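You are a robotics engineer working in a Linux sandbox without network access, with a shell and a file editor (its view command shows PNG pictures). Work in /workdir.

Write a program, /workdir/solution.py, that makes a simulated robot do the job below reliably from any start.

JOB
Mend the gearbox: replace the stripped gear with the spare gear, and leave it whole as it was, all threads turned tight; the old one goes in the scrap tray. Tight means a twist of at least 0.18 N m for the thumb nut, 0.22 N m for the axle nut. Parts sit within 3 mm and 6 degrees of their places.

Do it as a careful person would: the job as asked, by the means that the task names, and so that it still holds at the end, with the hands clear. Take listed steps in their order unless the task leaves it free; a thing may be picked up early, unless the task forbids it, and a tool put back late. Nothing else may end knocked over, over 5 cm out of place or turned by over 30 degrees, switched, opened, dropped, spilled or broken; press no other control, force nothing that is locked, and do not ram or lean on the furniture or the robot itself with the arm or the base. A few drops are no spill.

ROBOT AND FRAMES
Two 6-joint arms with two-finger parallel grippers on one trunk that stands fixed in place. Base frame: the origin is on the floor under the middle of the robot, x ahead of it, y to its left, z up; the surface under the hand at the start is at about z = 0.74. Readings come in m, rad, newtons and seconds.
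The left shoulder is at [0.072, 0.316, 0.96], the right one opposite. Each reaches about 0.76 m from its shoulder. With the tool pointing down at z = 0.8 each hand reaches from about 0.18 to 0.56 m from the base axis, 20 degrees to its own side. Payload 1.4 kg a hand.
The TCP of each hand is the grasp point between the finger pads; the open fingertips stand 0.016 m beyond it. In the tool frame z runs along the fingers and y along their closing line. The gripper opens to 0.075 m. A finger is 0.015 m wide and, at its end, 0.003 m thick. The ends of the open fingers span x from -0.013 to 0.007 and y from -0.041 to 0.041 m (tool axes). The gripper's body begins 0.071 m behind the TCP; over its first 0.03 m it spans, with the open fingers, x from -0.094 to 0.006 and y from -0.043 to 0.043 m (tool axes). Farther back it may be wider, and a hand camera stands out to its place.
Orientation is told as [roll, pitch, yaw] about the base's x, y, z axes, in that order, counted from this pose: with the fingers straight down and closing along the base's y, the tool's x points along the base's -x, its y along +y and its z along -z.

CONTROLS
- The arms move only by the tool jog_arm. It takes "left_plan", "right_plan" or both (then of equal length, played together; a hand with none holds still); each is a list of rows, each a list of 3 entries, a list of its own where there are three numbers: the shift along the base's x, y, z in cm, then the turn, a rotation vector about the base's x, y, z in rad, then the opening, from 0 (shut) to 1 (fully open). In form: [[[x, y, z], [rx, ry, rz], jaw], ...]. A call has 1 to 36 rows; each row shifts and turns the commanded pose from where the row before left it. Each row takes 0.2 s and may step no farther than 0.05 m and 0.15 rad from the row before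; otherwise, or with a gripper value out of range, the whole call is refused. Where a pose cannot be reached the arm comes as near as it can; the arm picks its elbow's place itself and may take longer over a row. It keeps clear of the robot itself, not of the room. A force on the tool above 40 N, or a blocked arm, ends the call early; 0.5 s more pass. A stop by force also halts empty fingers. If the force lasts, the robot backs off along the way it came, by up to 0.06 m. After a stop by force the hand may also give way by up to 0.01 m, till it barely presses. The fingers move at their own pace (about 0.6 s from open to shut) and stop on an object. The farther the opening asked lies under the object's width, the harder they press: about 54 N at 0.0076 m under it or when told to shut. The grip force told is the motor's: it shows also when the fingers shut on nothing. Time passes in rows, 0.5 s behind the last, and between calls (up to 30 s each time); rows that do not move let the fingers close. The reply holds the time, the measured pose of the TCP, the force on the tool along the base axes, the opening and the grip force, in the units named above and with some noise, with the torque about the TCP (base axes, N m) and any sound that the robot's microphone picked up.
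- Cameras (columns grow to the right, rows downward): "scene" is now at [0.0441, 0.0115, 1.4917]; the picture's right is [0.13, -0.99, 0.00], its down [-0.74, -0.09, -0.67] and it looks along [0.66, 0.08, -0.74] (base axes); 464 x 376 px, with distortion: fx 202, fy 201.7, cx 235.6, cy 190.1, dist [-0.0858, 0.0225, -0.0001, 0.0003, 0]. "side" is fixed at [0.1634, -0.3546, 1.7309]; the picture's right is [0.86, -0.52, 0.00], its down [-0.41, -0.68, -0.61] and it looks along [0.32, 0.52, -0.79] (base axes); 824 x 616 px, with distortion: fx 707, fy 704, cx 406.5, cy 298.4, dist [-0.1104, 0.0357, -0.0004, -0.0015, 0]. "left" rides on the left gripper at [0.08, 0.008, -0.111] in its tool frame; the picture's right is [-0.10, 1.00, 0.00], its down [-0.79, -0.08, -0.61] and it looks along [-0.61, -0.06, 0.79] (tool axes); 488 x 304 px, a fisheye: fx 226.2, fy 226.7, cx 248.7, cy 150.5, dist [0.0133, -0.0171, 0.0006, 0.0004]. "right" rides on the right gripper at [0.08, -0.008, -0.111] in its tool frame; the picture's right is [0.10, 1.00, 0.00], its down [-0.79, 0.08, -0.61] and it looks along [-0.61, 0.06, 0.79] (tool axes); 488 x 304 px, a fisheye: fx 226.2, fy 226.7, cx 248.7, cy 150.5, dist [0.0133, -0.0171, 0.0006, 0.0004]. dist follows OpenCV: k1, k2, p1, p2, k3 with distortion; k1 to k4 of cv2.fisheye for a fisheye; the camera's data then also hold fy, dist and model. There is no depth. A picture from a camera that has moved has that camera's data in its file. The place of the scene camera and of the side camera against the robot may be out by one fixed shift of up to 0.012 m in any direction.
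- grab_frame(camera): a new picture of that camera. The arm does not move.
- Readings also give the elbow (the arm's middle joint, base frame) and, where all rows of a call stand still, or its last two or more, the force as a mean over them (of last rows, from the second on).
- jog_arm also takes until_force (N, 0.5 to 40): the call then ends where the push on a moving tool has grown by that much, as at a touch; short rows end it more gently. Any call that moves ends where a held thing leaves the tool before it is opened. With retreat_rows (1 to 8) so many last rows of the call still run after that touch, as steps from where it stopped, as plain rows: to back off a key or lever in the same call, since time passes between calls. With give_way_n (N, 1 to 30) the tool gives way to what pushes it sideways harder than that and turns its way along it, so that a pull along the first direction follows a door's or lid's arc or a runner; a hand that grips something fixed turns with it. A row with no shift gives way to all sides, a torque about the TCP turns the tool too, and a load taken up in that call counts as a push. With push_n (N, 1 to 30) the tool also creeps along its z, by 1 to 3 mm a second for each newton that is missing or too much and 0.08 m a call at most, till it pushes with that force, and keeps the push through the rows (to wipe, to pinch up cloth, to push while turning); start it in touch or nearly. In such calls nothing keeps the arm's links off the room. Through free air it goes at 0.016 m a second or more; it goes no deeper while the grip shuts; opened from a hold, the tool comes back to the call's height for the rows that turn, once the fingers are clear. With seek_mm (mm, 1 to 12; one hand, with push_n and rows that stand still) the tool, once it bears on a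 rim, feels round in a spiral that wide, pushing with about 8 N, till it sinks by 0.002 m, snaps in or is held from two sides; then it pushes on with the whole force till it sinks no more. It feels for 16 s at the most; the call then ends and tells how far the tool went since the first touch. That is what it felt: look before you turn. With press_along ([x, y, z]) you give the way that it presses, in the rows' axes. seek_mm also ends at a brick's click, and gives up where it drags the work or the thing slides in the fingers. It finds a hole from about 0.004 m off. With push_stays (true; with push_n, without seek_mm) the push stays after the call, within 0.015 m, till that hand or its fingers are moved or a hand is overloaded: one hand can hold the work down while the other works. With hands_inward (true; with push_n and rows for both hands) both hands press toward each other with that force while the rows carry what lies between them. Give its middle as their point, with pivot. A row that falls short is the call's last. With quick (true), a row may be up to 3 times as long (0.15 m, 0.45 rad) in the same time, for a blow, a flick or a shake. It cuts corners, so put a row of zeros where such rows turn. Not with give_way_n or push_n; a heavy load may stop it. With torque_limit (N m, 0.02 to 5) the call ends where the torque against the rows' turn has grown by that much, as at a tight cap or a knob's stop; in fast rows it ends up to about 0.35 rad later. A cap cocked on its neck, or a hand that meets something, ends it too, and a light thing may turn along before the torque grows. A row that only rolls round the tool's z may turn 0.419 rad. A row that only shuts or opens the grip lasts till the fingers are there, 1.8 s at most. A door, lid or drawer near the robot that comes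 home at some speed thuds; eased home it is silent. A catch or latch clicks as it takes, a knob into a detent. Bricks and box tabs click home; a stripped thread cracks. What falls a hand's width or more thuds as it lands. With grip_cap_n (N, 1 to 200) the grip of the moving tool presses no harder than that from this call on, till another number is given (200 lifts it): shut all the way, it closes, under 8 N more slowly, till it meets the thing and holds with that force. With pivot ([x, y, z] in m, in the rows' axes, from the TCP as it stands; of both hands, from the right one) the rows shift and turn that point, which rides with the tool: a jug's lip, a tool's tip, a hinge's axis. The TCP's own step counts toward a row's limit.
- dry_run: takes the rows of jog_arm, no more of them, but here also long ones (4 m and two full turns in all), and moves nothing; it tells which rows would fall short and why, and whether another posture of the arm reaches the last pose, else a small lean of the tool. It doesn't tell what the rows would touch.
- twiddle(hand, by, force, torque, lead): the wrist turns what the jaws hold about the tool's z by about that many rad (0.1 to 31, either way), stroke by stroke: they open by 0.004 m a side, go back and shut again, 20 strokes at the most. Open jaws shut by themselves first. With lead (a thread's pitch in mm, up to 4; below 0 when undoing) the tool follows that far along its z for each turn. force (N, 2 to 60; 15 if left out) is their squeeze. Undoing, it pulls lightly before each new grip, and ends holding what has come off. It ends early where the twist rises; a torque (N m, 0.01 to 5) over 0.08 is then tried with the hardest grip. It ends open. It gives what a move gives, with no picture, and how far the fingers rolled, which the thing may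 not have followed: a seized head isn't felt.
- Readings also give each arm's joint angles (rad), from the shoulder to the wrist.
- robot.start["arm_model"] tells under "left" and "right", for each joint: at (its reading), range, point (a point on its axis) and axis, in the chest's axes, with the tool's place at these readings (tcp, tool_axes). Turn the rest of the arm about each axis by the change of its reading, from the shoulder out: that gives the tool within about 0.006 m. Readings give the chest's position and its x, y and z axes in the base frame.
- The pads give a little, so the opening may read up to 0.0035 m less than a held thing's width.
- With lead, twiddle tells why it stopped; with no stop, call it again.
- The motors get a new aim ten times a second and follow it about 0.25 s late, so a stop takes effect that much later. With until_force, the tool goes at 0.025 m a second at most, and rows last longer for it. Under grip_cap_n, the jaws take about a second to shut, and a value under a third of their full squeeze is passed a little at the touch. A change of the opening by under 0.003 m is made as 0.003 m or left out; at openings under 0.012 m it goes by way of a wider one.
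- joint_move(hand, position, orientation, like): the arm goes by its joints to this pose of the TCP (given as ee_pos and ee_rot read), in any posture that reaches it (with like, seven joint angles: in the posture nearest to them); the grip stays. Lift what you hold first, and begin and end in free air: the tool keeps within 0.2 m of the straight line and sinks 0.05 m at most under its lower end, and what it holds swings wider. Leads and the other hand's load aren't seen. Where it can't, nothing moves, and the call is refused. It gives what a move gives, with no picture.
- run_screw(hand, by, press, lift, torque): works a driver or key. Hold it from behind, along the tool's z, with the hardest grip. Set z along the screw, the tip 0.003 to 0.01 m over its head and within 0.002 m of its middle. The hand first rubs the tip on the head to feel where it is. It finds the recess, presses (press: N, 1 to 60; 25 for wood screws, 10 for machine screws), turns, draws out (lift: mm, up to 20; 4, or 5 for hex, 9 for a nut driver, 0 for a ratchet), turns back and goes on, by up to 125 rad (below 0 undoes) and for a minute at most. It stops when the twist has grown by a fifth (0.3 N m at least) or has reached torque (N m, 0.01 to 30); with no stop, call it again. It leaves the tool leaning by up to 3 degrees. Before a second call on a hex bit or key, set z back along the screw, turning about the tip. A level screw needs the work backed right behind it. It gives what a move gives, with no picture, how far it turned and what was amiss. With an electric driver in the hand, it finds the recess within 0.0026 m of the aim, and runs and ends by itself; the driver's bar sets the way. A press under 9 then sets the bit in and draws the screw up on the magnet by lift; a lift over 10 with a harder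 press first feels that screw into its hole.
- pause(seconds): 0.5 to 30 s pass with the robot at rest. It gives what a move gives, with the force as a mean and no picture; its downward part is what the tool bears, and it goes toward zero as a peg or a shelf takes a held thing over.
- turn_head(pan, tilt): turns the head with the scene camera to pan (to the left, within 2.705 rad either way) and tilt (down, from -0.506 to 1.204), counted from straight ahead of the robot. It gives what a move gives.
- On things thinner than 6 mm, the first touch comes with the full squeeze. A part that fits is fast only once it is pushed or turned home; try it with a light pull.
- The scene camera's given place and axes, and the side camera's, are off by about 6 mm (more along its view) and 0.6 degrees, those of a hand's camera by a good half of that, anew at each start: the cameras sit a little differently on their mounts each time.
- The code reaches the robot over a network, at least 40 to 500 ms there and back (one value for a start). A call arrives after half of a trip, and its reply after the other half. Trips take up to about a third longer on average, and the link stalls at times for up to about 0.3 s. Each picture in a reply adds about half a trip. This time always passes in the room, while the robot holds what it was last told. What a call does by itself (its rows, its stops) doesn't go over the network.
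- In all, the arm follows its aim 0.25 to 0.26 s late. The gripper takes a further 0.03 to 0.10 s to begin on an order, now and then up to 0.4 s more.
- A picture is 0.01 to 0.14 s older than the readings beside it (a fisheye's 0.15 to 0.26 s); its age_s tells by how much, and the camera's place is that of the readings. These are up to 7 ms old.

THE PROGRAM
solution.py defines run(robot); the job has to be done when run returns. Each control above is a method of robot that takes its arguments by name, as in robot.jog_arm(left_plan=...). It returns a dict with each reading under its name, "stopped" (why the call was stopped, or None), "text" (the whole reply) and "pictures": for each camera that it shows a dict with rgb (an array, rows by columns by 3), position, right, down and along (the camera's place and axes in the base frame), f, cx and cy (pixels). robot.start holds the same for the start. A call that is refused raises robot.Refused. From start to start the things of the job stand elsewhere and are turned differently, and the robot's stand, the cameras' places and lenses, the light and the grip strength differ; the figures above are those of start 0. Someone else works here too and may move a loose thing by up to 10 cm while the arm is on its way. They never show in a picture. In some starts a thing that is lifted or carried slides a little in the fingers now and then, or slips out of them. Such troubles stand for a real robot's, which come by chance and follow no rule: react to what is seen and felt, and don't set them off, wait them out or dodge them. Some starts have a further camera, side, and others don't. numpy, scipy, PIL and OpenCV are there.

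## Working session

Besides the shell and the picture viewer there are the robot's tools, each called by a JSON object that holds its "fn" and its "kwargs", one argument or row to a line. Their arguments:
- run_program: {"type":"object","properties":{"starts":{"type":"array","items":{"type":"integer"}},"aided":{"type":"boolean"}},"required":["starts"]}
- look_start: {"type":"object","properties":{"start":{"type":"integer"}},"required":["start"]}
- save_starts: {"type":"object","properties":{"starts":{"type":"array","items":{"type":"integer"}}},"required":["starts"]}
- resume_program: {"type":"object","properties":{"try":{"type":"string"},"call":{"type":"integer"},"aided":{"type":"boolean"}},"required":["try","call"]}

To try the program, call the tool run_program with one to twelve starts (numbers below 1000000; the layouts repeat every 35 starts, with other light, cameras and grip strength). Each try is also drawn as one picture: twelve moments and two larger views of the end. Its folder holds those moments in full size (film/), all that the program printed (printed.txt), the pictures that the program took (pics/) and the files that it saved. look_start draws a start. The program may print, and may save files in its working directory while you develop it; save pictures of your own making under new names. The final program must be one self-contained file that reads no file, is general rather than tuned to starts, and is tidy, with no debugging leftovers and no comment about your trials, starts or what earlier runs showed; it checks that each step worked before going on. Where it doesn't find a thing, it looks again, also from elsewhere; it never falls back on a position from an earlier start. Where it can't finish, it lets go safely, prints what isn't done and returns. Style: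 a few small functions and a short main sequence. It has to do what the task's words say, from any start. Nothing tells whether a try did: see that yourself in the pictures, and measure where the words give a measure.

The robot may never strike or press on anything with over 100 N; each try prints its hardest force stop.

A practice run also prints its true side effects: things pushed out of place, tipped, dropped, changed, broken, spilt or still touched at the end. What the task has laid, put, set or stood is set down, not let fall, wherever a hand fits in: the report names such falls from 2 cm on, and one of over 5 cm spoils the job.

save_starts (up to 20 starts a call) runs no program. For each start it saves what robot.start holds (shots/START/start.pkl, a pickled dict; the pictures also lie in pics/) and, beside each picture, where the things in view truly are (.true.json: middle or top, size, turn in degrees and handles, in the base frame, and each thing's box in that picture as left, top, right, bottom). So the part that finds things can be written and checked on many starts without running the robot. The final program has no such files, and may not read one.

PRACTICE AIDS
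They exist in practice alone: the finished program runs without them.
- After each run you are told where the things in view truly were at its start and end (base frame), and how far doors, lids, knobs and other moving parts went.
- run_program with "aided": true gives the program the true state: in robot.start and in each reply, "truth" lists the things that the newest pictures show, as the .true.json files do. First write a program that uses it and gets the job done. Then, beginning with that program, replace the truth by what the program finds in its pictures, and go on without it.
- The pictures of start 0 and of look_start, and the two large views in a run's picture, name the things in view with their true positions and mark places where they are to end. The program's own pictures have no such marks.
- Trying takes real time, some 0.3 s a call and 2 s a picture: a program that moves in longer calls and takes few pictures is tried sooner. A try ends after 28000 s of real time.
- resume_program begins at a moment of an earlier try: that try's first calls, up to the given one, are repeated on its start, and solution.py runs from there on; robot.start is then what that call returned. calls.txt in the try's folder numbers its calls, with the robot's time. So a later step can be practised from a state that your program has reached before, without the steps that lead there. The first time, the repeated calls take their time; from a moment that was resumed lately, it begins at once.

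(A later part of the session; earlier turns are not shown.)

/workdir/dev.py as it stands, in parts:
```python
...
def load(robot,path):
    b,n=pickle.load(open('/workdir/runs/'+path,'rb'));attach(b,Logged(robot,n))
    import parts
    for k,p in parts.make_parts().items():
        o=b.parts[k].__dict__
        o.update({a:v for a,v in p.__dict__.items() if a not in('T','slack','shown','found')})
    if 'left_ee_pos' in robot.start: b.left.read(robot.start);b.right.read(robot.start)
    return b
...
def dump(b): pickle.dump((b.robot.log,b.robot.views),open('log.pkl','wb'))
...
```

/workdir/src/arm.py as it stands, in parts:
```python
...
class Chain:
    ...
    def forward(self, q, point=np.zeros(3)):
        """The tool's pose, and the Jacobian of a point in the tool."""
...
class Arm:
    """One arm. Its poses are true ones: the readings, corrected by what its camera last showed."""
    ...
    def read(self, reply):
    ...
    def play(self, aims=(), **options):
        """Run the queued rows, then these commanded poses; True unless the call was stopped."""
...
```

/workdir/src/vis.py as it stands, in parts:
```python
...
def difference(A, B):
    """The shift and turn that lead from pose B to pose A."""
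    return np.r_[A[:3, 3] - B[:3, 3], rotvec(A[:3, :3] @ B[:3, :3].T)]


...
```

```bash
cd /workdir; cat dev.py; echo ------; cat seg.sh; echo ------; cat ov.py; echo -----; cat rows.py; echo ----; cat tmp/tplan.py; ls
```

```text
"""development helpers: logging, checkpoints"""
import sys,pickle,os,time
sys.path.insert(0,'/workdir/src')
import numpy as np
np.set_printoptions(precision=1,suppress=True,linewidth=220)
TRUE={'wheel':'drive wheel','near thumb nut':'thumb nut','far thumb nut':'thumb nut','bridge':'bearing bridge','tray':'scrap tray'}
class Logged:
    def __init__(s,robot,n=0): s.r=robot;s.start=robot.start;s.Refused=robot.Refused;s.log=[];s.n=n;s.views=[];s.truth=None;s.last=None
    def __getattr__(s,name):
        if name.startswith('__'): raise AttributeError(name)
        def f(**k):
            r=getattr(s.r,name)(**k);s.n+=1;s.log.append(pickle.dumps((s.n,name,k,{a:b for a,b in r.items() if a!='pictures'})))
            if r.get('pictures'): s.pic=list(r['pictures'].values())[0]
            if 'time_s' in r and 'left_ee_pos' in r: s.last=r
            if r.get('truth'): s.truth=r['truth']
            return r
        return f
def extra(r):
    return ' | '.join(l for l in r['text'].split('\n') if not l.startswith(('left_','right_','chest','head','time_s','left joints allow','right joints allow')))
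def attach(b,robot): b.robot=b.left.robot=b.right.robot=robot
def save(b,tag=''):
    r=b.robot;attach(b,None);pickle.dump((b,r.n),open(f'state_{r.n}.pkl','wb'));attach(b,r);print('checkpoint',tag,r.n)
def load(robot,path):
    b,n=pickle.load(open('/workdir/runs/'+path,'rb'));attach(b,Logged(robot,n))
    import parts
    for k,p in parts.make_parts().items():
        o=b.parts[k].__dict__
        o.update({a:v for a,v in p.__dict__.items() if a not in('T','slack','shown','found')})
    if 'left_ee_pos' in robot.start: b.left.read(robot.start);b.right.read(robot.start)
    return b
def packed(pic):
    import cv2
    return dict(pic,rgb=cv2.imencode('.jpg',pic['rgb'][...,::-1],[cv2.IMWRITE_JPEG_QUALITY,95,cv2.IMWRITE_JPEG_SAMPLING_FACTOR,cv2.IMWRITE_JPEG_SAMPLING_FACTOR_444])[1])
def record(b,arm,view,tag=''):
    b.robot.views.append(dict(n=b.robot.n,tag=tag,pic=packed(b.robot.pic),T=view.T,tool=arm.tool,side=arm.side,mount=arm.mount,width=arm.width,poses={k:p.T for k,p in b.parts.items()},
        mounted=[p.name for p in b.mounted],held=b.held and b.held.name,found={k:(p.shown,p.found) for k,p in b.parts.items()},truth=b.robot.truth))
def truth(b,name):
    return [(np.array(t.get('centre',t.get('top')))*1e3,t.get('yaw'),t.get('tilt')) for t in (b.robot.truth or []) if t['name']==TRUE.get(name,name)]
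def dump(b): pickle.dump((b.robot.log,b.robot.views),open('log.pkl','wb'))
def trace(b):
    """print and record every fit and every move"""
    import bench,arm as A
    def short(b,arm):
        s=''
        if b.held:
            T=arm.tool@b.in_hand;d=A.difference(T,b.seat(b.held))*1e3
            s=' off %s'%d if A.norm(d[:2])<15 else ' at %s'%(T[:3,3]*1e3)
        else: s=' tcp %s yaw %.0f'%((arm.tool[:3,3]-(b.frame.T[:3,3] if b.frame.T is not None else 0))*1e3,np.degrees(A.yaw_of(arm.tool)))
        return s
    if getattr(bench.Bench,'traced',0): return
    bench.Bench.traced=1
    fit0,move0,nudge0,grip0=bench.Bench.fit,bench.Bench.move,A.Arm.nudge,A.Arm.grip
    head=lambda:'%d t%.0f'%(b.robot.n,b.robot.last['time_s'] if b.robot.last else 0)
    def fit(s,view,arm,part=None,*a,**k):
        fit0(s,view,arm,part,*a,**k)
        if s.robot.views and s.robot.views[-1]['n']==s.robot.n: s.robot.views.pop()
        record(s,arm,view,s.held.name if s.held else part.name if part else '')
        g=s.gearbox_found() if arm is s.left else None
        print(head(),' fit',arm.side[0],'err',arm.error*1e3,'box %s'%(g and round(g,2)),*['%s %d/%.2f'%(p.name,p.shown,p.found) for p in(part,s.held) if p],
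              ('hand %s %s'%(s.in_hand[:3,3]*1e3,s.in_hand[:2,2]*1e3)+short(s,arm) if s.held else ''),(part.T[:2,3]*1e3,round(np.degrees(A.yaw_of(part.T)))) if part else '',truth(s,(part or s.held).name) if part or s.held else '')
    def move(s,arm,*p,**k):
        try: move0(s,arm,*p,**k)
        finally: print(head(),' move',arm.side[0],short(s,arm),'miss',(arm.tool[:3,3]-p[-1][:3,3])*1e3,'F',arm.force,'w %.1f'%(arm.width*1e3),extra(s.robot.last)[:150])
    def nudge(arm,sh): nudge0(arm,sh);print(head(),' nudge',sh[:2]*1e3,short(b,arm))
    def grip(arm,o,**k): grip0(arm,o,**k);print(head(),' grip %.0f w %.1f'%(o*1e3,arm.width*1e3),short(b,arm),extra(b.robot.last)[:150])
    bench.Bench.fit,bench.Bench.move,A.Arm.nudge,A.Arm.grip=fit,move,nudge,grip
def steps(b,job):
    """print and checkpoint around the job's steps"""
    import arm as A
    if getattr(job,'wrapped_steps',0): return
    job.wrapped_steps=1
    def wrap(name,keep=False):
        f=getattr(job,name)
        def g(*a,**k):
            print('>>',name,*[x.name for x in a if hasattr(x,'name')],flush=True)
            r=f(*a,**k)
            if keep:
                save(b,name+' '+' '.join(x.name for x in a if hasattr(x,'name')));print('   real time',time.strftime('%H:%M:%S'),*[(x.name,x.T is not None and x.T[:3,3]*1e3,truth(b,x.name)) for x in a if hasattr(x,'name')])
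            elif name in('sight','height_on_pin','tighten','stroke_span'): print('<<',name,r,a[-2].torque if name=='tighten' and 0 else '')
            return r
        setattr(job,name,g)
    for n in('survey','put_aside','scrap','put_on'): wrap(n,True)
    for n in('find_gearbox','square_up','fetch','park','lower_onto','sight','height_on_pin','tighten','free_hands','stroke_span','set_down','lift_off'): wrap(n)
    s0,c0,h0=job.stroke,A.Arm.calibrate,job.check_hold
    def stroke(arm,part,*a,**k):
        z=arm.tool[2,3];r=s0(arm,part,*a,**k)
        print(b.robot.n,' stroke yaw %.0f rise %.1f h %.1f'%(np.degrees(A.yaw_of(arm.tool)),(arm.tool[2,3]-z)*1e3,(part.T-b.seat(part))[2,3]*1e3),'nut',(A.inv(arm.tool)@part.T)[:3,3]*1e3,'F',arm.force,'Mz %.2f w %.1f'%(arm.torque[2],arm.width*1e3),extra(b.robot.last)[:70],[(float(t[0][2]),t[1]) for t in truth(b,part.name) if A.norm(t[0][:2]/1e3-part.T[:2,3])<.02]);return r
    def calibrate(arm):
        r=c0(arm);print(b.robot.n,' calibrate',arm.side,round(r,2),A.difference(arm.mount,A.MOUNTS[arm.side])*1e3);return r
    def check_hold(bench,arm):
        h0(bench,arm);p=b.held;T=arm.tool@b.in_hand
        print('   hold',p.name,'%d/%.2f'%(p.shown,p.found),b.in_hand[:3,3]*1e3,b.in_hand[:2,2]*1e3,'at',T[:3,3]*1e3,round(np.degrees(A.yaw_of(T))),truth(b,p.name))
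    job.stroke,A.Arm.calibrate,job.check_hold=stroke,calibrate,check_hold
------
#!/bin/bash
# seg.sh run from to [width]
awk -v a=$2 -v b=$3 '{ if ($1 ~ /^[0-9]+$/) n=$1+0; if (n>=a && n<=b) print }' runs/$1*/printed.txt | sed -e 's/array(//g; s/np.float64//g; s/stops so far: [0-9]*//; s/  */ /g; s/\[ /[/g' | cut -c1-${4:-210}
------
"""python3 ov.py run scale cols tags|numbers [crop] -> tmp/a.png pictures with the model's edges"""
import sys,pickle;sys.path.insert(0,'/workdir/src')
from bench import *
import glob,importlib.util
spec=importlib.util.spec_from_file_location('mont','/workdir/mont.py');M=importlib.util.module_from_spec(spec);spec.loader.exec_module(M)
class Fake:
    def __init__(s,pic): s.pic=dict(pic,rgb=cv2.imdecode(pic['rgb'],1)[...,::-1]) if pic['rgb'].ndim<3 else pic
    def grab_frame(s,camera): return {'pictures':{camera:s.pic}}
def view_of(r):
    a=Arm.__new__(Arm);a.robot=Fake(r['pic']);a.side=r['side'];a.mount=r['mount'];a.width=r['width']
    a.__class__=type('A',(Arm,),{'tool':r['tool']});return a.view()
def parts_of(r):
    P=make_parts()
    for k,T in r['poses'].items(): P[k].T=T
    return P
def overlay(view,parts,scale=2,crop=None,dots=True):
    im=(255*np.clip(view.rgb[...,::-1]/235,0,1)**.7).astype(np.uint8);im=cv2.resize(im,None,fx=scale,fy=scale,interpolation=cv2.INTER_CUBIC)
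    if dots:
        fr=cv2.resize(view.free,None,fx=scale,fy=scale,interpolation=cv2.INTER_NEAREST);im[cv2.morphologyEx(fr,cv2.MORPH_GRADIENT,np.ones((2,2)))>0]=(255,0,255)
        X,n,sides,weight,_=visible_edges(view,parts,[])
        if len(X):
            w,t=match(*find_edges(view,X,n,sides,2),np.zeros(len(X)),.6)
            for p,ww in zip(view.project(X),w): cv2.circle(im,tuple(np.round(((p+.5)*scale-.5)*16).astype(int)),12,(0,255,0) if ww>.5 else (0,0,255) if ww<.2 else (0,160,255),-1,cv2.LINE_AA,4)
    if crop: im=im[int(crop[1]*scale):int(crop[3]*scale),int(crop[0]*scale):int(crop[2]*scale)]
    return im
if __name__=='__main__':
    log,views=pickle.load(open(glob.glob(f'runs/{sys.argv[1]}*/log.pkl')[0],'rb'))
    sel=sys.argv[4].split(',');views=[r for r in views if r['tag'] in sel or str(r['n']) in sel or sel==['all'] or any('-' in s and s[0].isdigit() and int(s.split('-')[0])<=r['n']<=int(s.split('-')[1]) for s in sel)]
    crop=(134,30,364,240) if 'crop' in sys.argv else None
    M.mont([overlay(view_of(r),[p for p in parts_of(r).values() if p.T is not None],float(sys.argv[2]),crop,'plain' not in sys.argv) for r in views],'tmp/a.png',int(sys.argv[3]),1,labels=[f"{r['n']} {r['tag']}" for r in views])
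-----
"""rows.py run n -> commanded path of call n relative to the gearbox"""
import sys,pickle,glob;sys.path.insert(0,'/workdir/src')
from arm import *
np.set_printoptions(precision=1,suppress=True,linewidth=200)
log,views=pickle.load(open(glob.glob(f'runs/{sys.argv[1]}*/log.pkl')[0],'rb'))
log={e[0]:e for e in map(pickle.loads,log)};G=views[-1]['poses']['frame'][:3,3]
n=int(sys.argv[2]);side='left' if 'left_plan' in log[n][2] else 'right'
prev=[log[k][3] for k in sorted(log) if k<n and side+'_ee_pos' in log[k][3]][-1]
def T_of(r): return pose(r[side+'_ee_pos'],Rot.from_euler('xyz',r[side+'_ee_rot']).as_matrix()@DOWN)
T=T_of(prev);show=lambda T:print((T[:3,3]-G)*1e3,'yaw %.0f lean %.0f'%(np.degrees(yaw_of(T)),np.degrees(lean_of(T))))
show(T);print('--')
for s,t,o in log[n][2][side+'_plan']: T=moved(T,np.r_[np.array(s)/100,t]);show(T)
print('--');show(T_of(log[n][3]));print(log[n][3]['text'],log[n][3]['time_s']-prev['time_s'])
----
import sys;sys.path.insert(0,'/workdir/src')
from job import *
import pickle,json,glob,time
class Rb: pass
def things(s):
    T={}
    for f in glob.glob(f'/workdir/shots/{s}/pics/*.true.json'):
        for t in json.load(open(f))['things']:
            T.setdefault(t['name'],t)
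    return T
ims=[]
for s in (list(map(int,sys.argv[1:])) or range(35)):
    r=Rb();r.start=pickle.load(open(f'/workdir/shots/{s}/start.pkl','rb'));b=Bench(r);P=b.parts;T=things(s)
    c=lambda t:t.get('centre',t.get('top'))
    b.frame.T=upright([*c(T['drive wheel'])[:2],.74])
    for p in P.values(): p.T=b.seat(p)
    if 'spare gear' in T: P['spare gear'].T=upright([*c(T['spare gear'])[:2],.74])
    else: P['spare gear'].T=None
    P['tray'].T=upright([*c(T['scrap tray'])[:2],.74],np.radians(T['scrap tray']['yaw']))
    t0=time.time();out=[]
    def hold(p,arm,yaw,lean=0):
        tool=grasp_pose(p,p.T[:3,3],yaw,lean);arm.reading=tool;b.held=p;b.in_hand=inv(tool)@p.T;arm.point=b.in_hand[:3,3].copy()
    def drop(arm,T): b.held.T=T;b.held=None;arm.point=np.zeros(3)
    D=lambda a:int(round(np.degrees(a)))
    try:
        for n in('axle nut','spacer','wheel','near thumb nut','far thumb nut','bridge','output gear'):
            p=P[n];hold(p,b.left,stroke_span(b,p)[1] if p.pitch else b.hand_yaw(p));drop(b.left,free_spot(b,b.left,b.left,0))
        p=P['stripped gear'];hold(p,b.left,b.hand_yaw(p))
        arm,yaw,lean=way_into_tray(b,p,raised(P['tray'].T,.004));out.append(f'tray {arm.side} {D(yaw)} lean {D(lean)}')
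        if arm is not b.left or lean: drop(b.left,free_spot(b,b.left,arm,lean));out.append(str(p.T[:2,3].round(2)))
        im=height_map(b.standing(),0);b.held=None;p.T=raised(P['tray'].T,.004)
        for n in('spare gear','output gear','bridge','far thumb nut','near thumb nut','wheel','spacer','axle nut'):
            p=P[n];g=choose_grasp(b,p,b.left,0)
            if g is None: out.append(n+' NO GRASP');continue
            if not g[3]:
                out.append(f'{n} relay {g[0].side} {D(g[1])} lean {D(g[2])}');hold(p,g[0],g[1],g[2]);drop(g[0],free_spot(b,g[0],b.left,0));out.append(str(p.T[:2,3].round(2)))
            p.T=b.seat(p)
        im=np.clip((im-.74)*2500+50*(im>.741),0,255).astype(np.uint8)[90:380,170:700][::-1,::-1].copy();cv2.putText(im,str(s),(5,20),0,.7,255,2);ims.append(np.pad(im,1,constant_values=128))
    except Failed as e:
        out.append('FAILED '+str(e));im=height_map(b.standing(),0);im=np.clip((im-.74)*2500+50*(im>.741),0,255).astype(np.uint8)[90:380,170:700][::-1,::-1].copy();ims.append(np.pad(im,1,constant_values=128));print({k:p.T[:2,3].round(2) for k,p in P.items()})
    print(s,b.frame.T[:2,3],'%.0fs'%(time.time()-t0),*out,flush=True)
while len(ims)%4: ims.append(ims[0]*0)
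cv2.imwrite('/workdir/tmp/a.png',cv2.resize(np.vstack([np.hstack(ims[i:i+4]) for i in range(0,len(ims),4)]),None,fx=.6,fy=.6,interpolation=cv2.INTER_AREA))
__pycache__
attic
dev.py
list.txt
mont.py
mounts.pkl
old
old2
ov.py
pics
rows.py
runs
seg.sh
shots
solution.py
src
start0
tmp
tools_list.py
tools_list2.py
```

```bash
cd /workdir; for s in 36 41; do echo == $s; grep -v '^ ' runs/026_start$s/printed.txt | head -5; wc runs/026_start$s/printed.txt; tail -3 runs/026_start$s/calls.txt | cut -c1-200; done; grep -n -i 'step\|Trying' runs/026_start41/printed.txt | head -60
```

```text
== 36
>> survey
2 t3  move r  tcp [ 400.2 -307.2  967.4] yaw 0 miss [-0.1 -0.4 -2.6] F [-3.8  0.3 -1.3] w 75.0 
3 t7  move r  tcp [ 277.8 -199.8  973.5] yaw 51 miss [-2.2  0.2  3.5] F [2.6 0.6 1.3] w 75.0 
4  calibrate right 0.91 [ 0.   2.4 -1.  -3.   8.2 -1.4]
6 t10  move l  tcp [173.2 528.7 972.7] yaw 1 miss [-1.  -1.9  2.7] F [ 0.2  1.1 -1.5] w 75.0 
  1207  21710 109685 runs/026_start36/printed.txt
1490 3693.5 s grab_frame
1491 3700.6 s jog_arm
1492 3701.5 s joint_move
== 41
>> survey
2 t3  move r  tcp [ 395.8 -301.5  968. ] yaw 0 miss [-2.2  0.2 -2. ] F [-3.5  0.1 -1.5] w 74.9 
3 t7  move r  tcp [ 277.7 -199.3  973.5] yaw 52 miss [-2.3  0.7  3.5] F [3.  1.  0.9] w 74.9 
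4  calibrate right 0.88 [ 0.6  0.5  1.6 -4.7  0.6  0.7]
6 t10  move l  tcp [403.5 301.5 967.9] yaw -1 miss [ 1.7 -0.1 -2.1] F [-3.1 -0.5 -1.5] w 74.9 
  730 12271 62954 runs/026_start41/printed.txt
853 2179.8 s grab_frame
854 2186.3 s jog_arm
855 2187.2 s joint_move
```

View /workdir/runs/026_start41/film.png

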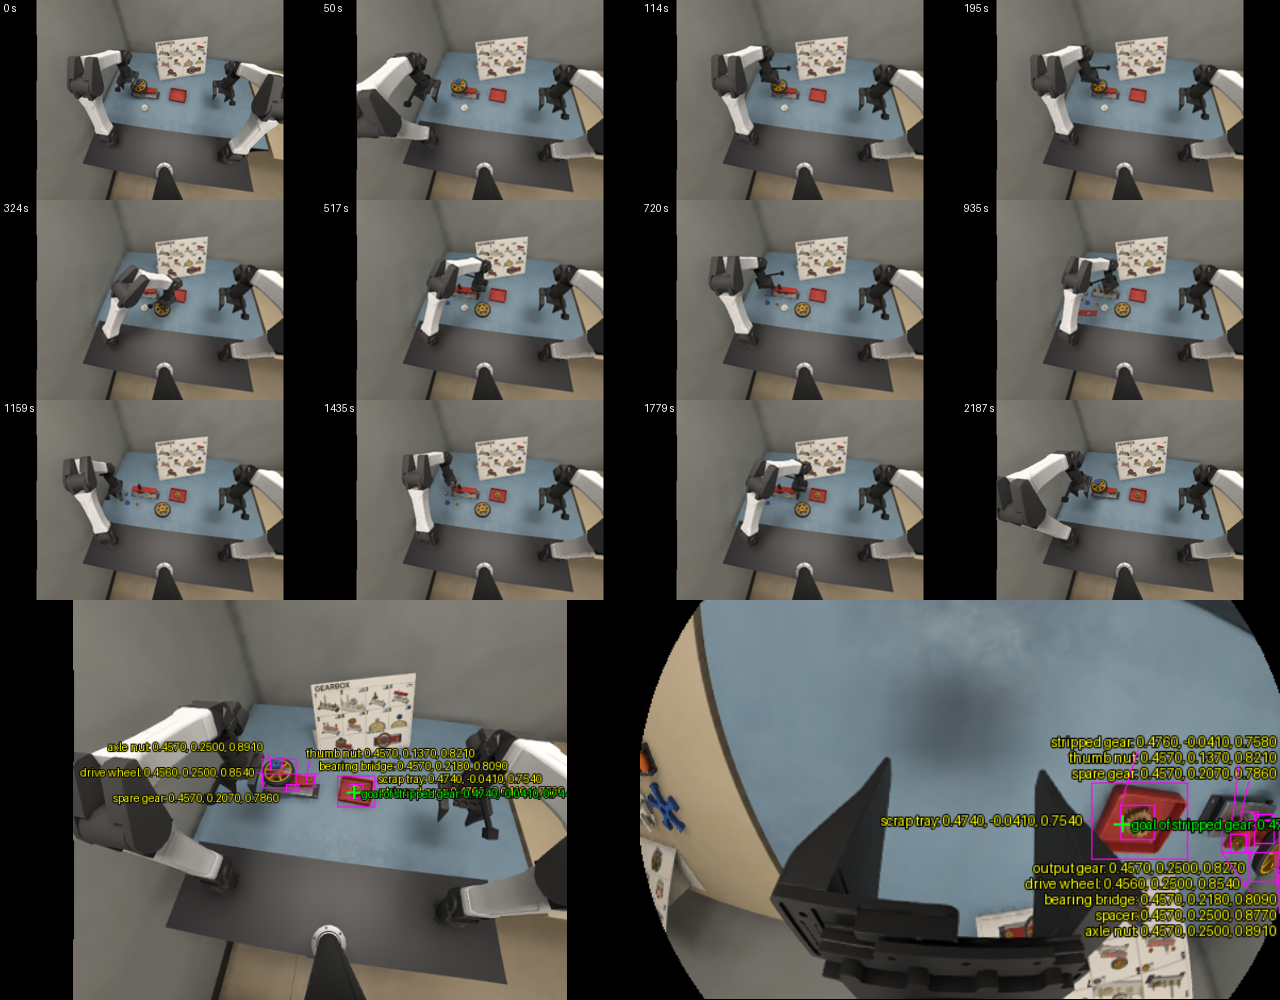

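```bash
cd /workdir; cat tmp/fric3.py | head -60; python3 - <<'E'
import pickle,numpy as np
s=pickle.load(open('shots/0/start.pkl','rb'))
print(s['arm_model']['left'])
E
```

```text
import pickle,numpy as np
np.set_printoptions(precision=1,suppress=True,linewidth=200)
R=pickle.load(open('/workdir/tmp/fric.pkl','rb'))
for j in(1,2,3):
  for w in(1,-1):
    S=[r for r in R if r['held'] is None and r['way'][j]==w and r['moved'][j]*w>.012]
    rr=np.array([np.hypot(*(r['p'][:2]-[.072,.316])) for r in S]);v=np.array([r['res'][j]*1e3*w for r in S])
    print('j',j,w,*['r%.2f: %.1f+-%.1f(%d)'%(a,np.median(v[m]),np.std(v[m]),m.sum()) for a in np.arange(.2,.55,.06) for m in[(rr>a)&(rr<a+.06)] if m.sum()>2])
print('Jz',np.median([r['J'][2] for r in R],0)*1e3)
L={1:[7,25,14,20,17,15],-1:[7,32,19,20,17,15]}
for h in sorted({r['held'] for r in R}-{None}):
    out=[]
    for j in range(5):
      for w in(1,-1):
        v=[r['res'][j]*1e3-w*L[w][j] for r in R if r['held']==h and r['way'][j]==w and r['moved'][j]*w>.02 and r['W'][2]<2.5]
        out.append('%5.1f(%2d)'%(np.median(v),len(v)) if v else ' '*9)
      out.append('|')
    print('%15s'%h,*out)
{'at': [-0.91368, 0.14818, 0.00017, 2.07712, 0.95208, 1.56923, -0.89588], 'range': [[-2.58309, 3.01942], [-1.53589, 2.05949], [0.0, 0.0], [0.03491, 3.05433], [-1.53589, 1.53589], [0.03491, 3.10669], [-2.05949, 2.05949]], 'point': [[0.06, 0.3, -0.0409], [0.0722, 0.3158, 0.0], [0.0722, 0.3158, 0.0], [0.0961, 0.3467, 0.2611], [0.2371, 0.5295, 0.1596], [0.2596, 0.5587, 0.0842], [0.2347, 0.5264, 0.0503]], 'axis': [[0.0, 0.0, -1.0], [-0.7917, 0.6109, 0.0], [0.0, 0.0, 0.0], [-0.7917, 0.6109, 0.0], [-0.7917, 0.6109, 0.0], [0.6105, 0.7912, -0.0358], [0.0207, 0.0293, 0.9994]], 'slides': [False, False, False, False, False, False, False], 'tcp': [0.1881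, 0.5218, -0.0797], 'tool_axes': [[-0.9996, -0.0174, 0.0212], [-0.018, 0.9994, -0.0289], [-0.0207, -0.0293, -0.9994]]}
```

```bash
cd /workdir; cat > tmp/play.py <<'E'
import sys,pickle,glob;sys.path.insert(0,'/workdir/src')
from bench import *
np.set_printoptions(precision=1,suppress=True,linewidth=220)
class Rb: pass
r=Rb();r.start=pickle.load(open('/workdir/shots/0/start.pkl','rb'))
data={}
for run in sys.argv[1:]:
    log,views=pickle.load(open(glob.glob(f'/workdir/runs/{run}*/log.pkl')[0],'rb'))
    a=Arm(r,'left');Q=[];idx={};reading={}
    for e in log:
        n,name,k,rep=pickle.loads(e)
        if 'left_ee_pos' in rep and (name=='jog_arm' and 'left_plan' in k):
            a.read(rep);Q.append(a.q.copy())
        idx[n]=len(Q)-1;reading[n]=a.reading
    Q=np.array(Q);S=[]
    for v in views:
        if v['side']!='left' or v['n']<25: continue
        sh=sum(v['found'][m][0] for m in v['mounted']);f=sum(v['found'][m][0]*v['found'][m][1] for m in v['mounted'])/(sh+1e-9)
        if sh<200 or f<.55 or v['held'] in('wheel','bridge'): continue
        i=idx[v['n']];d=difference(v['tool'],reading[v['n']]);J=a.chain.forward(Q[i])[1]
        S.append(dict(n=v['n'],i=i,d=d,J=J,q=Q[i],held=v['held'],T=reading[v['n']],G=v['poses']['frame']))
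    data[run]=(Q,S);print(run,len(Q),len(S))
pickle.dump(data,open('/workdir/tmp/play.pkl','wb'))
E
python3 tmp/play.py 026_start35 026_start36 026_start39 026_start41 026_start44 026_start60
cat > tmp/play2.py <<'E'
import pickle,numpy as np
import matplotlib
E
python3 -c "import matplotlib; print(matplotlib.__version__)"
```

```text
026_start35 105 42
026_start36 921 235
026_start39 106 42
026_start41 514 148
026_start44 120 61
026_start60 217 63Traceback (most recent call last):
  File "<string>", line 1, in <module>
    import matplotlib; print(matplotlib.__version__)
    ^^^^^^^^^^^^^^^^^
ModuleNotFoundError: No module named 'matplotlib'
```

```bash
cd /workdir; cat > tmp/play2.py <<'E'
import pickle,numpy as np
np.set_printoptions(precision=1,suppress=True,linewidth=220)
data=pickle.load(open('/workdir/tmp/play.pkl','rb'))
def play(Q,b):
    s=np.zeros_like(Q)
    for i in range(1,len(Q)): s[i]=np.clip(s[i-1]-(Q[i]-Q[i-1]),-b,b)
    return s/b
def skew(v): return np.array([[0,-v[2],v[1]],[v[2],0,-v[0]],[-v[1],v[0],0]])
W=np.array([1,1,1,.15,.15,.15])
def fit(Q,S,b,use=range(6),grav=True):
    s=play(Q,b);A=[];y=[]
    for e in S:
        J=e['J'];R=e['T'][:3,:3];p=e['T'][:3,3]-e['G'][:3,3]
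        F=np.block([[np.eye(3),-skew(p)],[np.zeros((3,3)),np.eye(3)]]);Tt=np.kron(np.eye(2),R)
        cols=[J*s[e['i']]*np.isin(range(6),use),J,F,Tt]
        if grav: cols.append(J*J[2]*5)
        A.append(np.hstack(cols)*W[:,None]);y.append(e['d']*W)
    A=np.vstack(A);y=np.concatenate(y);w=np.ones(len(y))
    for _ in range(6):
        x=np.linalg.solve((A.T*w)@A+1e-3*np.eye(A.shape[1]),(A.T*w)@y);r=y-A@x;w=1/(1+(r/.0015)**2)
    return x,r.reshape(-1,6)/W
if __name__=='__main__':
  for run,(Q,S) in data.items():
    x,r=fit(Q,S,np.full(6,.005),[]);print(run,'no play rms',r.std(0)*1e3)
    for b in(.002,.005,.01):
        x,r=fit(Q,S,np.full(6,b));print('   b',b,'k',x[:6]*1e3,'rms',r.std(0)*1e3)
E
python3 tmp/play2.py
```

```text
026_start35 no play rms [0.2 0.5 0.2 1.1 4.  2. ]
   b 0.002 k [0.1 0.7 0.7 2.2 0.6 0.5] rms [0.3 0.5 0.1 1.1 3.6 2. ]
   b 0.005 k [0.1 0.7 0.7 2.2 1.1 0.5] rms [0.3 0.5 0.2 1.1 3.6 2. ]
   b 0.01 k [0.7 0.3 0.2 2.2 1.5 0.3] rms [0.3 0.4 0.2 1.2 3.6 2.1]
026_start36 no play rms [0.6 1.1 0.6 5.  6.6 4.1]
   b 0.002 k [ 0.7  0.5  0.6  0.4  2.3 -0.3] rms [0.6 0.9 0.6 4.7 6.7 4.2]
   b 0.005 k [ 0.8  0.5  0.6  0.4  2.2 -0.5] rms [0.6 1.  0.6 4.8 6.7 4.1]
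   b 0.01 k [ 1.   0.6  0.6  0.5  0.7 -0.7] rms [0.6 1.  0.6 5.  6.6 4.1]
026_start39 no play rms [0.2 0.5 0.2 2.3 5.2 2.6]
   b 0.002 k [ 0.2  4.3  9.6 17.6  1.6  1.9] rms [0.2 0.4 0.2 1.6 1.1 2.3]
   b 0.005 k [ 0.3  4.4  9.7 17.7  1.8  1.9] rms [0.2 0.4 0.2 1.8 1.1 2.3]
   b 0.01 k [ 0.8  4.5  9.6 17.6  1.8  2. ] rms [0.2 0.4 0.2 2.  1.1 2.2]
026_start41 no play rms [0.6 1.1 0.6 4.  5.5 4. ]
   b 0.002 k [ 0.9  0.7 -0.3  0.7  1.7 -1.4] rms [0.6 1.  0.5 3.7 5.2 4.1]
   b 0.005 k [ 0.8  0.7 -0.2  0.7  2.2 -1.4] rms [0.6 1.  0.5 3.7 5.2 4.1]
   b 0.01 k [ 0.9  0.7 -0.2  0.8  1.8 -1.5] rms [0.6 1.  0.5 3.9 5.2 4.1]
026_start44 no play rms [0.6 1.  0.7 1.9 2.1 3.8]
   b 0.002 k [ 2.7  4.9  4.6  5.2  1.7 -0.1] rms [0.7 0.5 0.7 1.8 2.  3.5]
   b 0.005 k [ 2.8  3.9  3.   3.8  2.2 -0.3] rms [0.7 0.5 0.7 1.8 2.2 3.5]
   b 0.01 k [3.  4.8 4.5 4.3 2.7 0.1] rms [0.7 0.4 0.6 1.6 2.2 3.6]
026_start60 no play rms [0.4 1.9 0.5 3.1 4.4 2.6]
   b 0.002 k [ 3.   1.1  0.9  0.5  1.3 -0.3] rms [0.4 1.8 0.5 3.1 4.1 2.5]
   b 0.005 k [ 2.9  1.1  0.9  0.5  1.4 -0.2] rms [0.4 1.7 0.5 3.1 4.2 2.5]
   b 0.01 k [ 2.7  1.1  1.   0.8  2.1 -0.2] rms [0.4 1.7 0.5 3.1 4.1 2.5]
```

```bash
cd /workdir; grep -n '>> put_on\|>> scrap\|Trying\|checkpoint' runs/026_start36/printed.txt | tail -40;  grep -n '>> put_on\|>> scrap\|Trying\|checkpoint' runs/026_start41/printed.txt | tail -30; cat tmp/replay.py
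```

```text
26:checkpoint survey  29
67:checkpoint put_aside axle nut 101
86:checkpoint put_aside spacer 116
96:Trying again: the wheel left the fingers.
122:checkpoint put_aside wheel 146
167:checkpoint put_aside near thumb nut 207
246:checkpoint put_aside far thumb nut 334
264:checkpoint put_aside bridge 348
282:checkpoint put_aside output gear 362
284:>> scrap stripped gear
326:checkpoint scrap stripped gear 395
328:>> put_on spare gear
358:checkpoint put_on spare gear 420
360:>> put_on output gear
438:checkpoint put_on output gear 481
440:>> put_on bridge
443:Trying again: the left arm was stopped: stopped in row 24 (left hand): the arm was blocked (hand on something outside); the commanded pose is now the measured one.
448:>> put_on bridge
485:checkpoint put_on bridge 517
487:>> put_on far thumb nut
585:checkpoint put_on far thumb nut 663
587:>> put_on near thumb nut
690:Trying again: the near thumb nut does not get tight.
695:>> put_on near thumb nut
812:Trying again: the near thumb nut does not get tight.
817:>> put_on near thumb nut
927:checkpoint put_on near thumb nut 1195
929:>> put_on wheel
1043:Trying again: the wheel does not go on.
1059:>> put_on wheel
1100:checkpoint put_on wheel 1352
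1102:>> put_on spacer
1135:checkpoint put_on spacer 1378
1137:>> put_on axle nut
1204:checkpoint put_on axle nut 1490
26:checkpoint survey  29
65:checkpoint put_aside axle nut 99
82:checkpoint put_aside spacer 112
101:checkpoint put_aside wheel 127
146:checkpoint put_aside near thumb nut 191
219:checkpoint put_aside far thumb nut 312
237:checkpoint put_aside bridge 327
254:checkpoint put_aside output gear 340
256:>> scrap stripped gear
293:checkpoint scrap stripped gear 367
295:>> put_on spare gear
331:checkpoint put_on spare gear 392
333:>> put_on output gear
367:checkpoint put_on output gear 420
369:>> put_on bridge
407:checkpoint put_on bridge 451
409:>> put_on far thumb nut
516:checkpoint put_on far thumb nut 608
518:>> put_on near thumb nut
596:checkpoint put_on near thumb nut 703
598:>> put_on wheel
635:checkpoint put_on wheel 733
637:>> put_on spacer
662:checkpoint put_on spacer 751
664:>> put_on axle nut
727:checkpoint put_on axle nut 853
"""replay.py run [mode]: refit recorded views; compare held parts with the truth"""
import sys,pickle,glob,time;sys.path.insert(0,'/workdir');sys.path.insert(0,'/workdir/src')
from ov import *
from dev import TRUE
np.set_printoptions(precision=1,suppress=True,linewidth=200)
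log,views=pickle.load(open(glob.glob(f'/workdir/runs/{sys.argv[1]}*/log.pkl')[0],'rb'))
H={'wheel':18.25,'bridge':5,'output gear':38.6,'spare gear':14.4,'stripped gear':14.4,'spacer':4.5,'axle nut':9.4,'near thumb nut':7.5,'far thumb nut':7.5}
def terr(r,name,T):
    c=apply(T,np.array([0,0,H[name]/1e3]));t=[np.array(t['centre']) for t in r['truth'] or [] if t['name']==TRUE.get(name,name) and 'centre' in t]
    return min([(c-x)*1e3 for x in t],key=norm) if t else None
last=None
for r in views:
    if r['held'] and r['side']=='left':
        e=terr(r,r['held'],r['poses'][r['held']])
        if e is not None and (r['held']!=last or norm(e[:2])>2): print(r['n'],r['held'],e,(r['poses'][r['held']]-r['poses']['frame'])[:3,3]*1e3)
    last=r['held']
```

```bash
cd /workdir; sed -n '929,1100p' runs/026_start36/printed.txt | sed -e 's/array(//g; s/np.float64//g; s/stops so far: [0-9]*//; s/  */ /g; s/\[ /[/g' | cut -c1-230 | awk 'NR<50 || NR>112'
```

```text
>> put_on wheel
1196 t3084 move l tcp [-35.8 -38.6 200.3] yaw 0 miss [4.2 1.4 0.3] F [2.8 0.2 -0.6] w 74.6 
1198 t3085 fit l err [-0.2 -0.5 1.2 7.6 -9.2 -6.8] box 0.68 
>> fetch wheel
1199 t3090 move l tcp [-18.5 169.7 75.2] yaw 3 miss [-2.2 -0.6 -0.8] F [-4.3 -2.3 0. ] w 55.7 
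>> sight wheel
1201 t3091 fit l err [0.2 -2.3 0.6 4.8 -2.8 -4.6] box 0.69 
1201 t3091 fit l err [0.3 -2.6 0. 1.9 -3.1 -5.6] box 0.69 wheel 523/0.77 ([441.4, 519.5]), -88) [([442., 520., 758.]), -178.0, 0)]
1201 t3091 fit l err [0.3 -2.6 0.1 1.9 -3.1 -5.7] box 0.69 wheel 523/0.77 ([441.4, 519.5]), -88) [([442., 520., 758.]), -178.0, 0)]
<< sight True 
1202 t3095 move l tcp [-13.2 169.9 42.8] yaw 2 miss [2.5 -0.1 1.8] F [0. -0.7 1. ] w 55.7 
1203 t3097 nudge [-2.5 0.1] tcp [-17.6 168.3 44.3] yaw 2
1204 t3098 move l tcp [-14.4 169.5 43.6] yaw 2 miss [1.3 -0.5 2.6] F [1.7 1.2 0.6] w 55.7 
1205 t3100 grip 0 w 37.2 tcp [-13.6 169.7 43.3] yaw 2 
1206 t3102 move l at [437.4 516.6 756.2] miss [-3.4 -2.2 -8.8] F [0.7 0.1 -3.1] w 37.2 
>> lower_onto
1207 t3108 move l off [0.3 -2. 69.2 -3.3 5.5 18.6] miss [0.6 -1.8 -3.2] F [5.2 1.5 0.1] w 37.2 
1209 t3109 fit l err [-2.2 -3. 0.2 -5.3 -3.9 -1.2] box 0.6 wheel 485/0.84 hand [1.1 0.1 43.2] [-8.2 -1.7] off [-2.6 -1.1 68.6 -13. 7.2 18.7] [([455., 354., 923.]), -89.0, 1)]
 hold wheel 485/0.84 [1.1 0.1 43.2] [-8.2 -1.7] at [454.5 348.5 904.6] 1 [([455., 354., 923.]), -89.0, 1)]
1210 t3112 move l off [-0.5 0.2 54.9 2.1 11.5 8.1] miss [0. 0.1 -5.5] F [-1.1 0.2 -1.2] w 37.2 
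1211 t3112 fit l err [-2.3 -4. 0.4 -9.7 -5.8 1.6] box 0.62 wheel 485/0.83 hand [1.1 0.1 43.2] [-8.3 -2. ] off [-0.4 -1.1 55.1 -2.2 9.3 10.8] [([458., 355., 910.]), -89.0, 1)]
1212 t3114 nudge [0.4 1.1] off [-0.2 1.1 55.2 3. 8.3 14.1]
1213 t3116 nudge [0.2 -1.1] off [-0.3 0.5 55.4 -1.1 8.7 15.5]
1214 t3118 move l off [0.9 0.8 42.2 3.5 -1.4 10.8] miss [0.9 0.6 0.8] F [3.9 1.2 -0.7] w 37.2 
1215 t3121 move l off [1.2 0.5 35.5 -8.8 -3.3 4.3] miss [1.1 0.8 7.3] F [1.2 2.6 11.1] w 37.2 
1216 t3122 move l off [-3. -0.5 37.1 0.6 12.4 4.3] miss [-2.4 -0.6 -4.4] F [0.4 0.9 -2.8] w 37.2 
1217 t3124 move l off [0.4 0. 37.2 -0. -0. 4.9] miss [0.4 0. -1.3] F [1.2 1.1 -2.9] w 37.2 
1218 t3124 fit l err [-3. -4.2 -1.4 -9.4 -3.2 -1.8] box 0.63 wheel 485/0.83 hand [1.1 0.1 43.1] [-9.2 -2.2] off [-0.5 -0.2 35.5 -1. 2.7 2.6] [([457., 356., 891.]), -90.0, 1)]
1219 t3127 move l off [0.4 -0. 33.3 -1.6 -2.8 4.4] miss [0.2 0. 11.8] F [1.2 2.6 13. ] w 37.2 
1220 t3129 move l off [-3.5 0.8 35.7 0.8 10.1 5.1] miss [-3. 0.7 -3.6] F [-2.9 -0.3 -2.9] w 37.2 
1221 t3130 move l off [-0.9 -0.2 35.5 -2.1 3.1 19. ] miss [-0.7 -0.2 -0.8] F [-0.2 0.4 -2.2] w 37.2 
1222 t3130 fit l err [-2.6 -3.5 -0.6 -8.7 -2.8 -1. ] box 0.63 wheel 485/0.83 hand [1.1 0.1 43.1] [-9.6 -2.2] off [-0.5 0.4 36.2 -1.8 3.6 19.7] [([457., 356., 892.]), -89.0, 1)]
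1223 t3132 nudge [0.5 -0.4] off [-0.8 0.3 36.1 -2.3 4. 18.2]
1224 t3134 nudge [0.8 -0.3] off [-0.6 0.4 36. -2.3 4. 18.2]
1225 t3136 move l off [-0. 0.9 34.1 -2.7 1.4 20.9] miss [0. 1. 12.1] F [1.1 2.5 12.9] w 37.2 
1226 t3138 move l off [-3.6 -0.8 37.4 0.6 13.6 15.8] miss [-3. -0.8 -2.7] F [-0.2 0.4 -3.4] w 37.2 
1227 t3140 move l off [-2. -1.5 32.2 -7.7 14.2 -3.6] miss [-1.4 -1.2 -5. ] F [-3.7 -0.9 -2.1] w 37.2 
1228 t3140 fit l err [-2.5 -4.1 -0.4 -14.5 -4.9 -1.8] box 0.64 wheel 486/0.84 hand [1.1 0.1 43.1] [-11.5 -1.5] off [-1.8 -2.4 32.4 -15. 10.6 -6.7] [([456., 354., 888.]), -90.0, 1)]
1229 t3141 nudge [1.8 2.4] off [-1.5 -1.3 32.6 -9.3 9.1 -6.7]
1230 t3143 nudge [1.5 1.3] off [-1.3 -1. 32.5 -9.1 8.8 -6.5]
1231 t3145 move l off [-1.2 -1.2 27.6 -8.3 7.7 -7.4] miss [-0.9 -0.9 9.1] F [2.3 0.5 11.6] w 37.2 
1232 t3147 move l off [-2.8 -1.4 29.8 -8.6 11. -6.9] miss [-2.3 -1.1 -3.8] F [0.5 -0.7 -3.4] w 37.2 
1233 t3149 move l off [-1.8 -0.5 28.9 -7.6 9.3 -3.1] miss [-2.3 -0.2 -1.7] F [-2.8 -0.9 -1.7] w 37.2 
1234 t3149 fit l err [-2.4 -5.6 -0.3 -16.2 -5.7 -5.3] box 0.63 wheel 487/0.84 hand [1.2 0.1 43.1] [-14.1 -1.1] off [-1.4 -2. 28.9 -11.8 7.7 -6.1] [([456., 354., 884.]), -90.0, 1)]
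1235 t3151 nudge [2.3 2. ] off [-1.1 -1.5 28.7 -11.2 6.2 -5.6]
1236 t3152 nudge [2. 1.5] off [-1. -1.8 28.6 -11.7 6.1 -6.9]
1237 t3155 move l off [-0.7 -2.5 27.4 -10.2 2. -6.9] miss [-1.5 -2.1 12.8] F [1.5 2. 13.5] w 37.2 
1238 t3156 move l off [-3.1 -3.3 31.7 -11.2 14.3 6.5] miss [-3.4 -2.8 -1.7] F [-2.7 -0.6 -3.8] w 37.2 
1239 t3158 move l off [-2.4 -0.7 30.7 -8.3 7.6 6.6] miss [-1.2 -0.3 0.3] F [3.1 -1.4 -1.9] w 37.2 
1303 t3260 move l off [-0.4 -2.7 28.5 -3. -9. 6.1] miss [-0.8 -0.8 14.1] F [2.7 0.9 5.9] w 37.2 
1304 t3261 move l off [-3.1 -3.5 28.6 -7.2 18.3 3.6] miss [-2.3 -1.4 -5.9] F [-3. -1.6 -2.8] w 37.2 
Trying again: the wheel does not go on.
>> free_hands
>> lift_off
1306 t3265 move l off [-5.3 -4.7 57.3 -13.1 31.9 4.2] miss [-2.3 -0.9 -5.2] F [1.1 0.2 -3.8] w 37.2 
1307 t3267 move l off [-7.9 -4.8 61.2 -16.1 42.4 4. ] miss [-2.2 -0. -4.1] F [-2.2 0.1 -3.7] w 37.2 
>> park
1308 t3273 move l at [437.6 520.6 756.9] miss [-2.1 0.6 -5.1] F [-3.8 -2.7 -1.5] w 37.2 
1310 t3274 fit l err [-0.2 -2.1 0.6 6. 0.1 -5.8] box 0.69 wheel 481/0.80 hand [1.9 -0.1 42.9] [-33.7 -0.7] at [437.4 524.7 758.3] [([438., 525., 776.]), -179.0, 1)]
 hold wheel 481/0.80 [1.9 -0.1 42.9] [-33.7 -0.7] at [437.4 524.7 758.3] -89 [([438., 525., 776.]), -179.0, 1)]
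>> set_down
1311 t3278 move l at [438.4 521.3 739.8] miss [-1.2 1. 3.8] F [-0.1 1.5 6.8] w 37.2 
1313 t3280 grip 56 w 56.1 at [438.7 521.6 740.8] 
1314 t3282 move l tcp [-20. 170.4 69. ] yaw 1 miss [-2.5 -1.3 -2.8] F [0. 0.6 -1.9] w 56.1 
1315 t3284 grip 71 w 71.3 tcp [-19.8 170.7 70.8] yaw 1 
1316 t3286 move l tcp [-22.6 169.2 98.2] yaw 1 miss [-2.8 -1.5 -2.6] F [0.2 0. -1.4] w 71.3 
1318 t3288 grip 75 w 75.0 tcp [-154.7 -650.3 213.3] yaw -0 
>> put_on wheel
1319 t3292 move l tcp [-37.2 -41. 200.5] yaw -1 miss [2.8 -1. 0.5] F [2.6 0.1 0.6] w 75.0 
1321 t3293 fit l err [0.4 0.6 1.5 6.1 -6.3 -3.7] box 0.68 
>> fetch wheel
1322 t3298 move l tcp [-21.6 171.2 75.4] yaw 1 miss [-2.9 -0.6 -0.6] F [-3.8 -2. 0.4] w 56.1 
>> sight wheel
1324 t3299 fit l err [0.1 -2. 0.8 4.2 -1.3 -6.2] box 0.69 
1324 t3299 fit l err [0.3 -2.4 0.1 0.7 -1.6 -7.4] box 0.68 wheel 526/0.77 ([438.4, 522.3]), -89) [([439., 523., 758.]), -179.0, 0)]
1324 t3299 fit l err [0.3 -2.4 0.1 0.7 -1.6 -7.5] box 0.68 wheel 526/0.77 ([438.4, 522.3]), -89) [([439., 523., 758.]), -179.0, 0)]
<< sight True 
1325 t3304 move l tcp [-17.4 173.1 41.1] yaw 1 miss [1.2 0.4 0.1] F [1.2 -0.2 0.8] w 56.1 
1326 t3306 grip 0 w 37.2 tcp [-17.6 173.6 40.4] yaw 1 
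1327 t3308 move l at [434.9 519.5 756.4] miss [-2.9 -3.3 -8.6] F [0.2 -0.3 -3. ] w 37.2 
>> lower_onto
1328 t3314 move l off [1.1 0.2 67.6 1.9 6.5 16.5] miss [1.4 0.1 -4.8] F [3.7 1.3 -1.2] w 37.2 
1330 t3315 fit l err [-1.6 -0.5 0.2 -1.2 -1.5 -2.1] box 0.63 wheel 482/0.85 hand [1.6 -0. 41.1] [-10.9 1.4] off [-1.1 1.4 66.4 -7.4 7.2 20. ] [([456., 353., 921.]), -89.0, 1)]
 hold wheel 481/0.85 [1.6 -0. 41.1] [-11. 1.4] at [455.9 351. 902.4] 1 [([456., 353., 921.]), -89.0, 1)]
1331 t3318 move l off [-0.1 -0.7 56.3 2. 6.5 106.7] miss [0.2 -0.8 -4.1] F [4.6 1.2 -0.7] w 37.2 
1332 t3318 fit l err [-1.5 -0.5 -0.6 -7.3 2.1 -3. ] box 0.61 wheel 484/0.84 hand [1.6 -0. 41. ] [-11. 0.5] off [-0.2 -0.9 55.5 -4.4 10.5 107.2] [([457., 351., 910.]), -84.0, 1)]
1333 t3320 nudge [0.2 0.9] off [-0.6 0.6 54.4 0.3 13.8 107.7]
1334 t3321 nudge [0.6 -0.6] off [-0.5 -0. 54.5 -3.6 13.4 107.9]
1335 t3324 move l off [0.5 0. 40.1 0.2 4.2 114.2] miss [0.7 0. -0.4] F [4. 1.1 -0.5] w 37.2 
1336 t3326 move l off [0.2 0.1 27.7 -1. 0.5 114.7] miss [0.3 0.1 1.6] F [1.7 -0.4 -0.6] w 37.2 
1337 t3329 move l off [-0.6 -0.8 24.2 -8.1 3.5 114.7] miss [-0.4 -0.5 10.5] F [1.2 2.4 13.8] w 37.2 
1338 t3330 move l off [-2.3 -1.1 28.4 -2.2 9.8 111. ] miss [-1.9 -1. -1.8] F [-0.5 0. -3.5] w 37.2 
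1339 t3332 move l off [-0.4 -0.1 27.1 -2.5 3.7 114. ] miss [-0.2 0. -0.1] F [1. -0.3 -0.2] w 37.2 
1340 t3332 fit l err [-1.8 -0.5 -0.9 -12.6 -5.1 -4.5] box 0.58 wheel 484/0.85 hand [1.6 -0. 41.1] [-10.9 0.6] off [-0.3 -0.3 26.8 -7.3 -4. 111.6] [([457., 351., 883.]), -83.0, 1)]
1341 t3335 move l off [-0.3 -1.9 23.4 -4.8 1. 107.3] miss [-0.3 -1.7 10.6] F [0.7 2.8 12.3] w 37.2 
1342 t3336 move l off [-2.6 0.5 26.4 -2.8 6.4 114.7] miss [-2.3 0.7 -3. ] F [1.1 -0.1 -2.9] w 37.2 
1343 t3338 move l off [0.1 -1.8 25.8 -4.1 -0.5 117.3] miss [0.1 -1.6 -0.6] F [-0.3 -0.6 -0.3] w 37.2 
1344 t3338 fit l err [-2.2 -0.2 -1.1 -21. -5.3 -3. ] box 0.56 wheel 484/0.85 hand [1.6 -0. 41. ] [-11. 1.1] off [-0.3 -1.9 25.6 -12.5 -1.7 118.7] [([458., 350., 882.]), -83.0, 1)]
1345 t3340 nudge [0.3 1.9] off [-0.4 -0.6 25.2 -8.4 -1.2 118.3]
1346 t3341 nudge [0.4 0.6] off [-1. -0.1 25.2 -10. 0.4 120.4]
1347 t3344 move l off [-1.3 -1.5 9.1 -4.8 10.9 116.4] miss [-0.9 -1.3 -2.1] F [0.2 0.1 1.4] w 37.2 
1348 t3346 move l off [-1.6 -0.1 -2.6 -4.5 7.6 120.8] miss [-1.3 0.1 1.4] F [0.4 -0.2 5. ] w 37.2 
1350 t3348 grip 56 w 56.1 off [-1.5 -0.5 -2. -7.5 6.1 119.1] 
1351 t3351 move l tcp [-3.4 -0.1 162.5] yaw 97 miss [-2. -1.1 -0.6] F [0.5 0.2 -1.2] w 56.1 
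>> height_on_pin wheel
1352 t3351 fit l err [-0.3 1.8 -1.4 -13.4 -1.2 -3. ] box 0.24 
1352 t3351 fit l err [-1.8 -2.7 -2. -32.8 -6.6 -0.8] box 0.22 
<< height_on_pin -0.0018663640096904244 
checkpoint put_on wheel 1352
```

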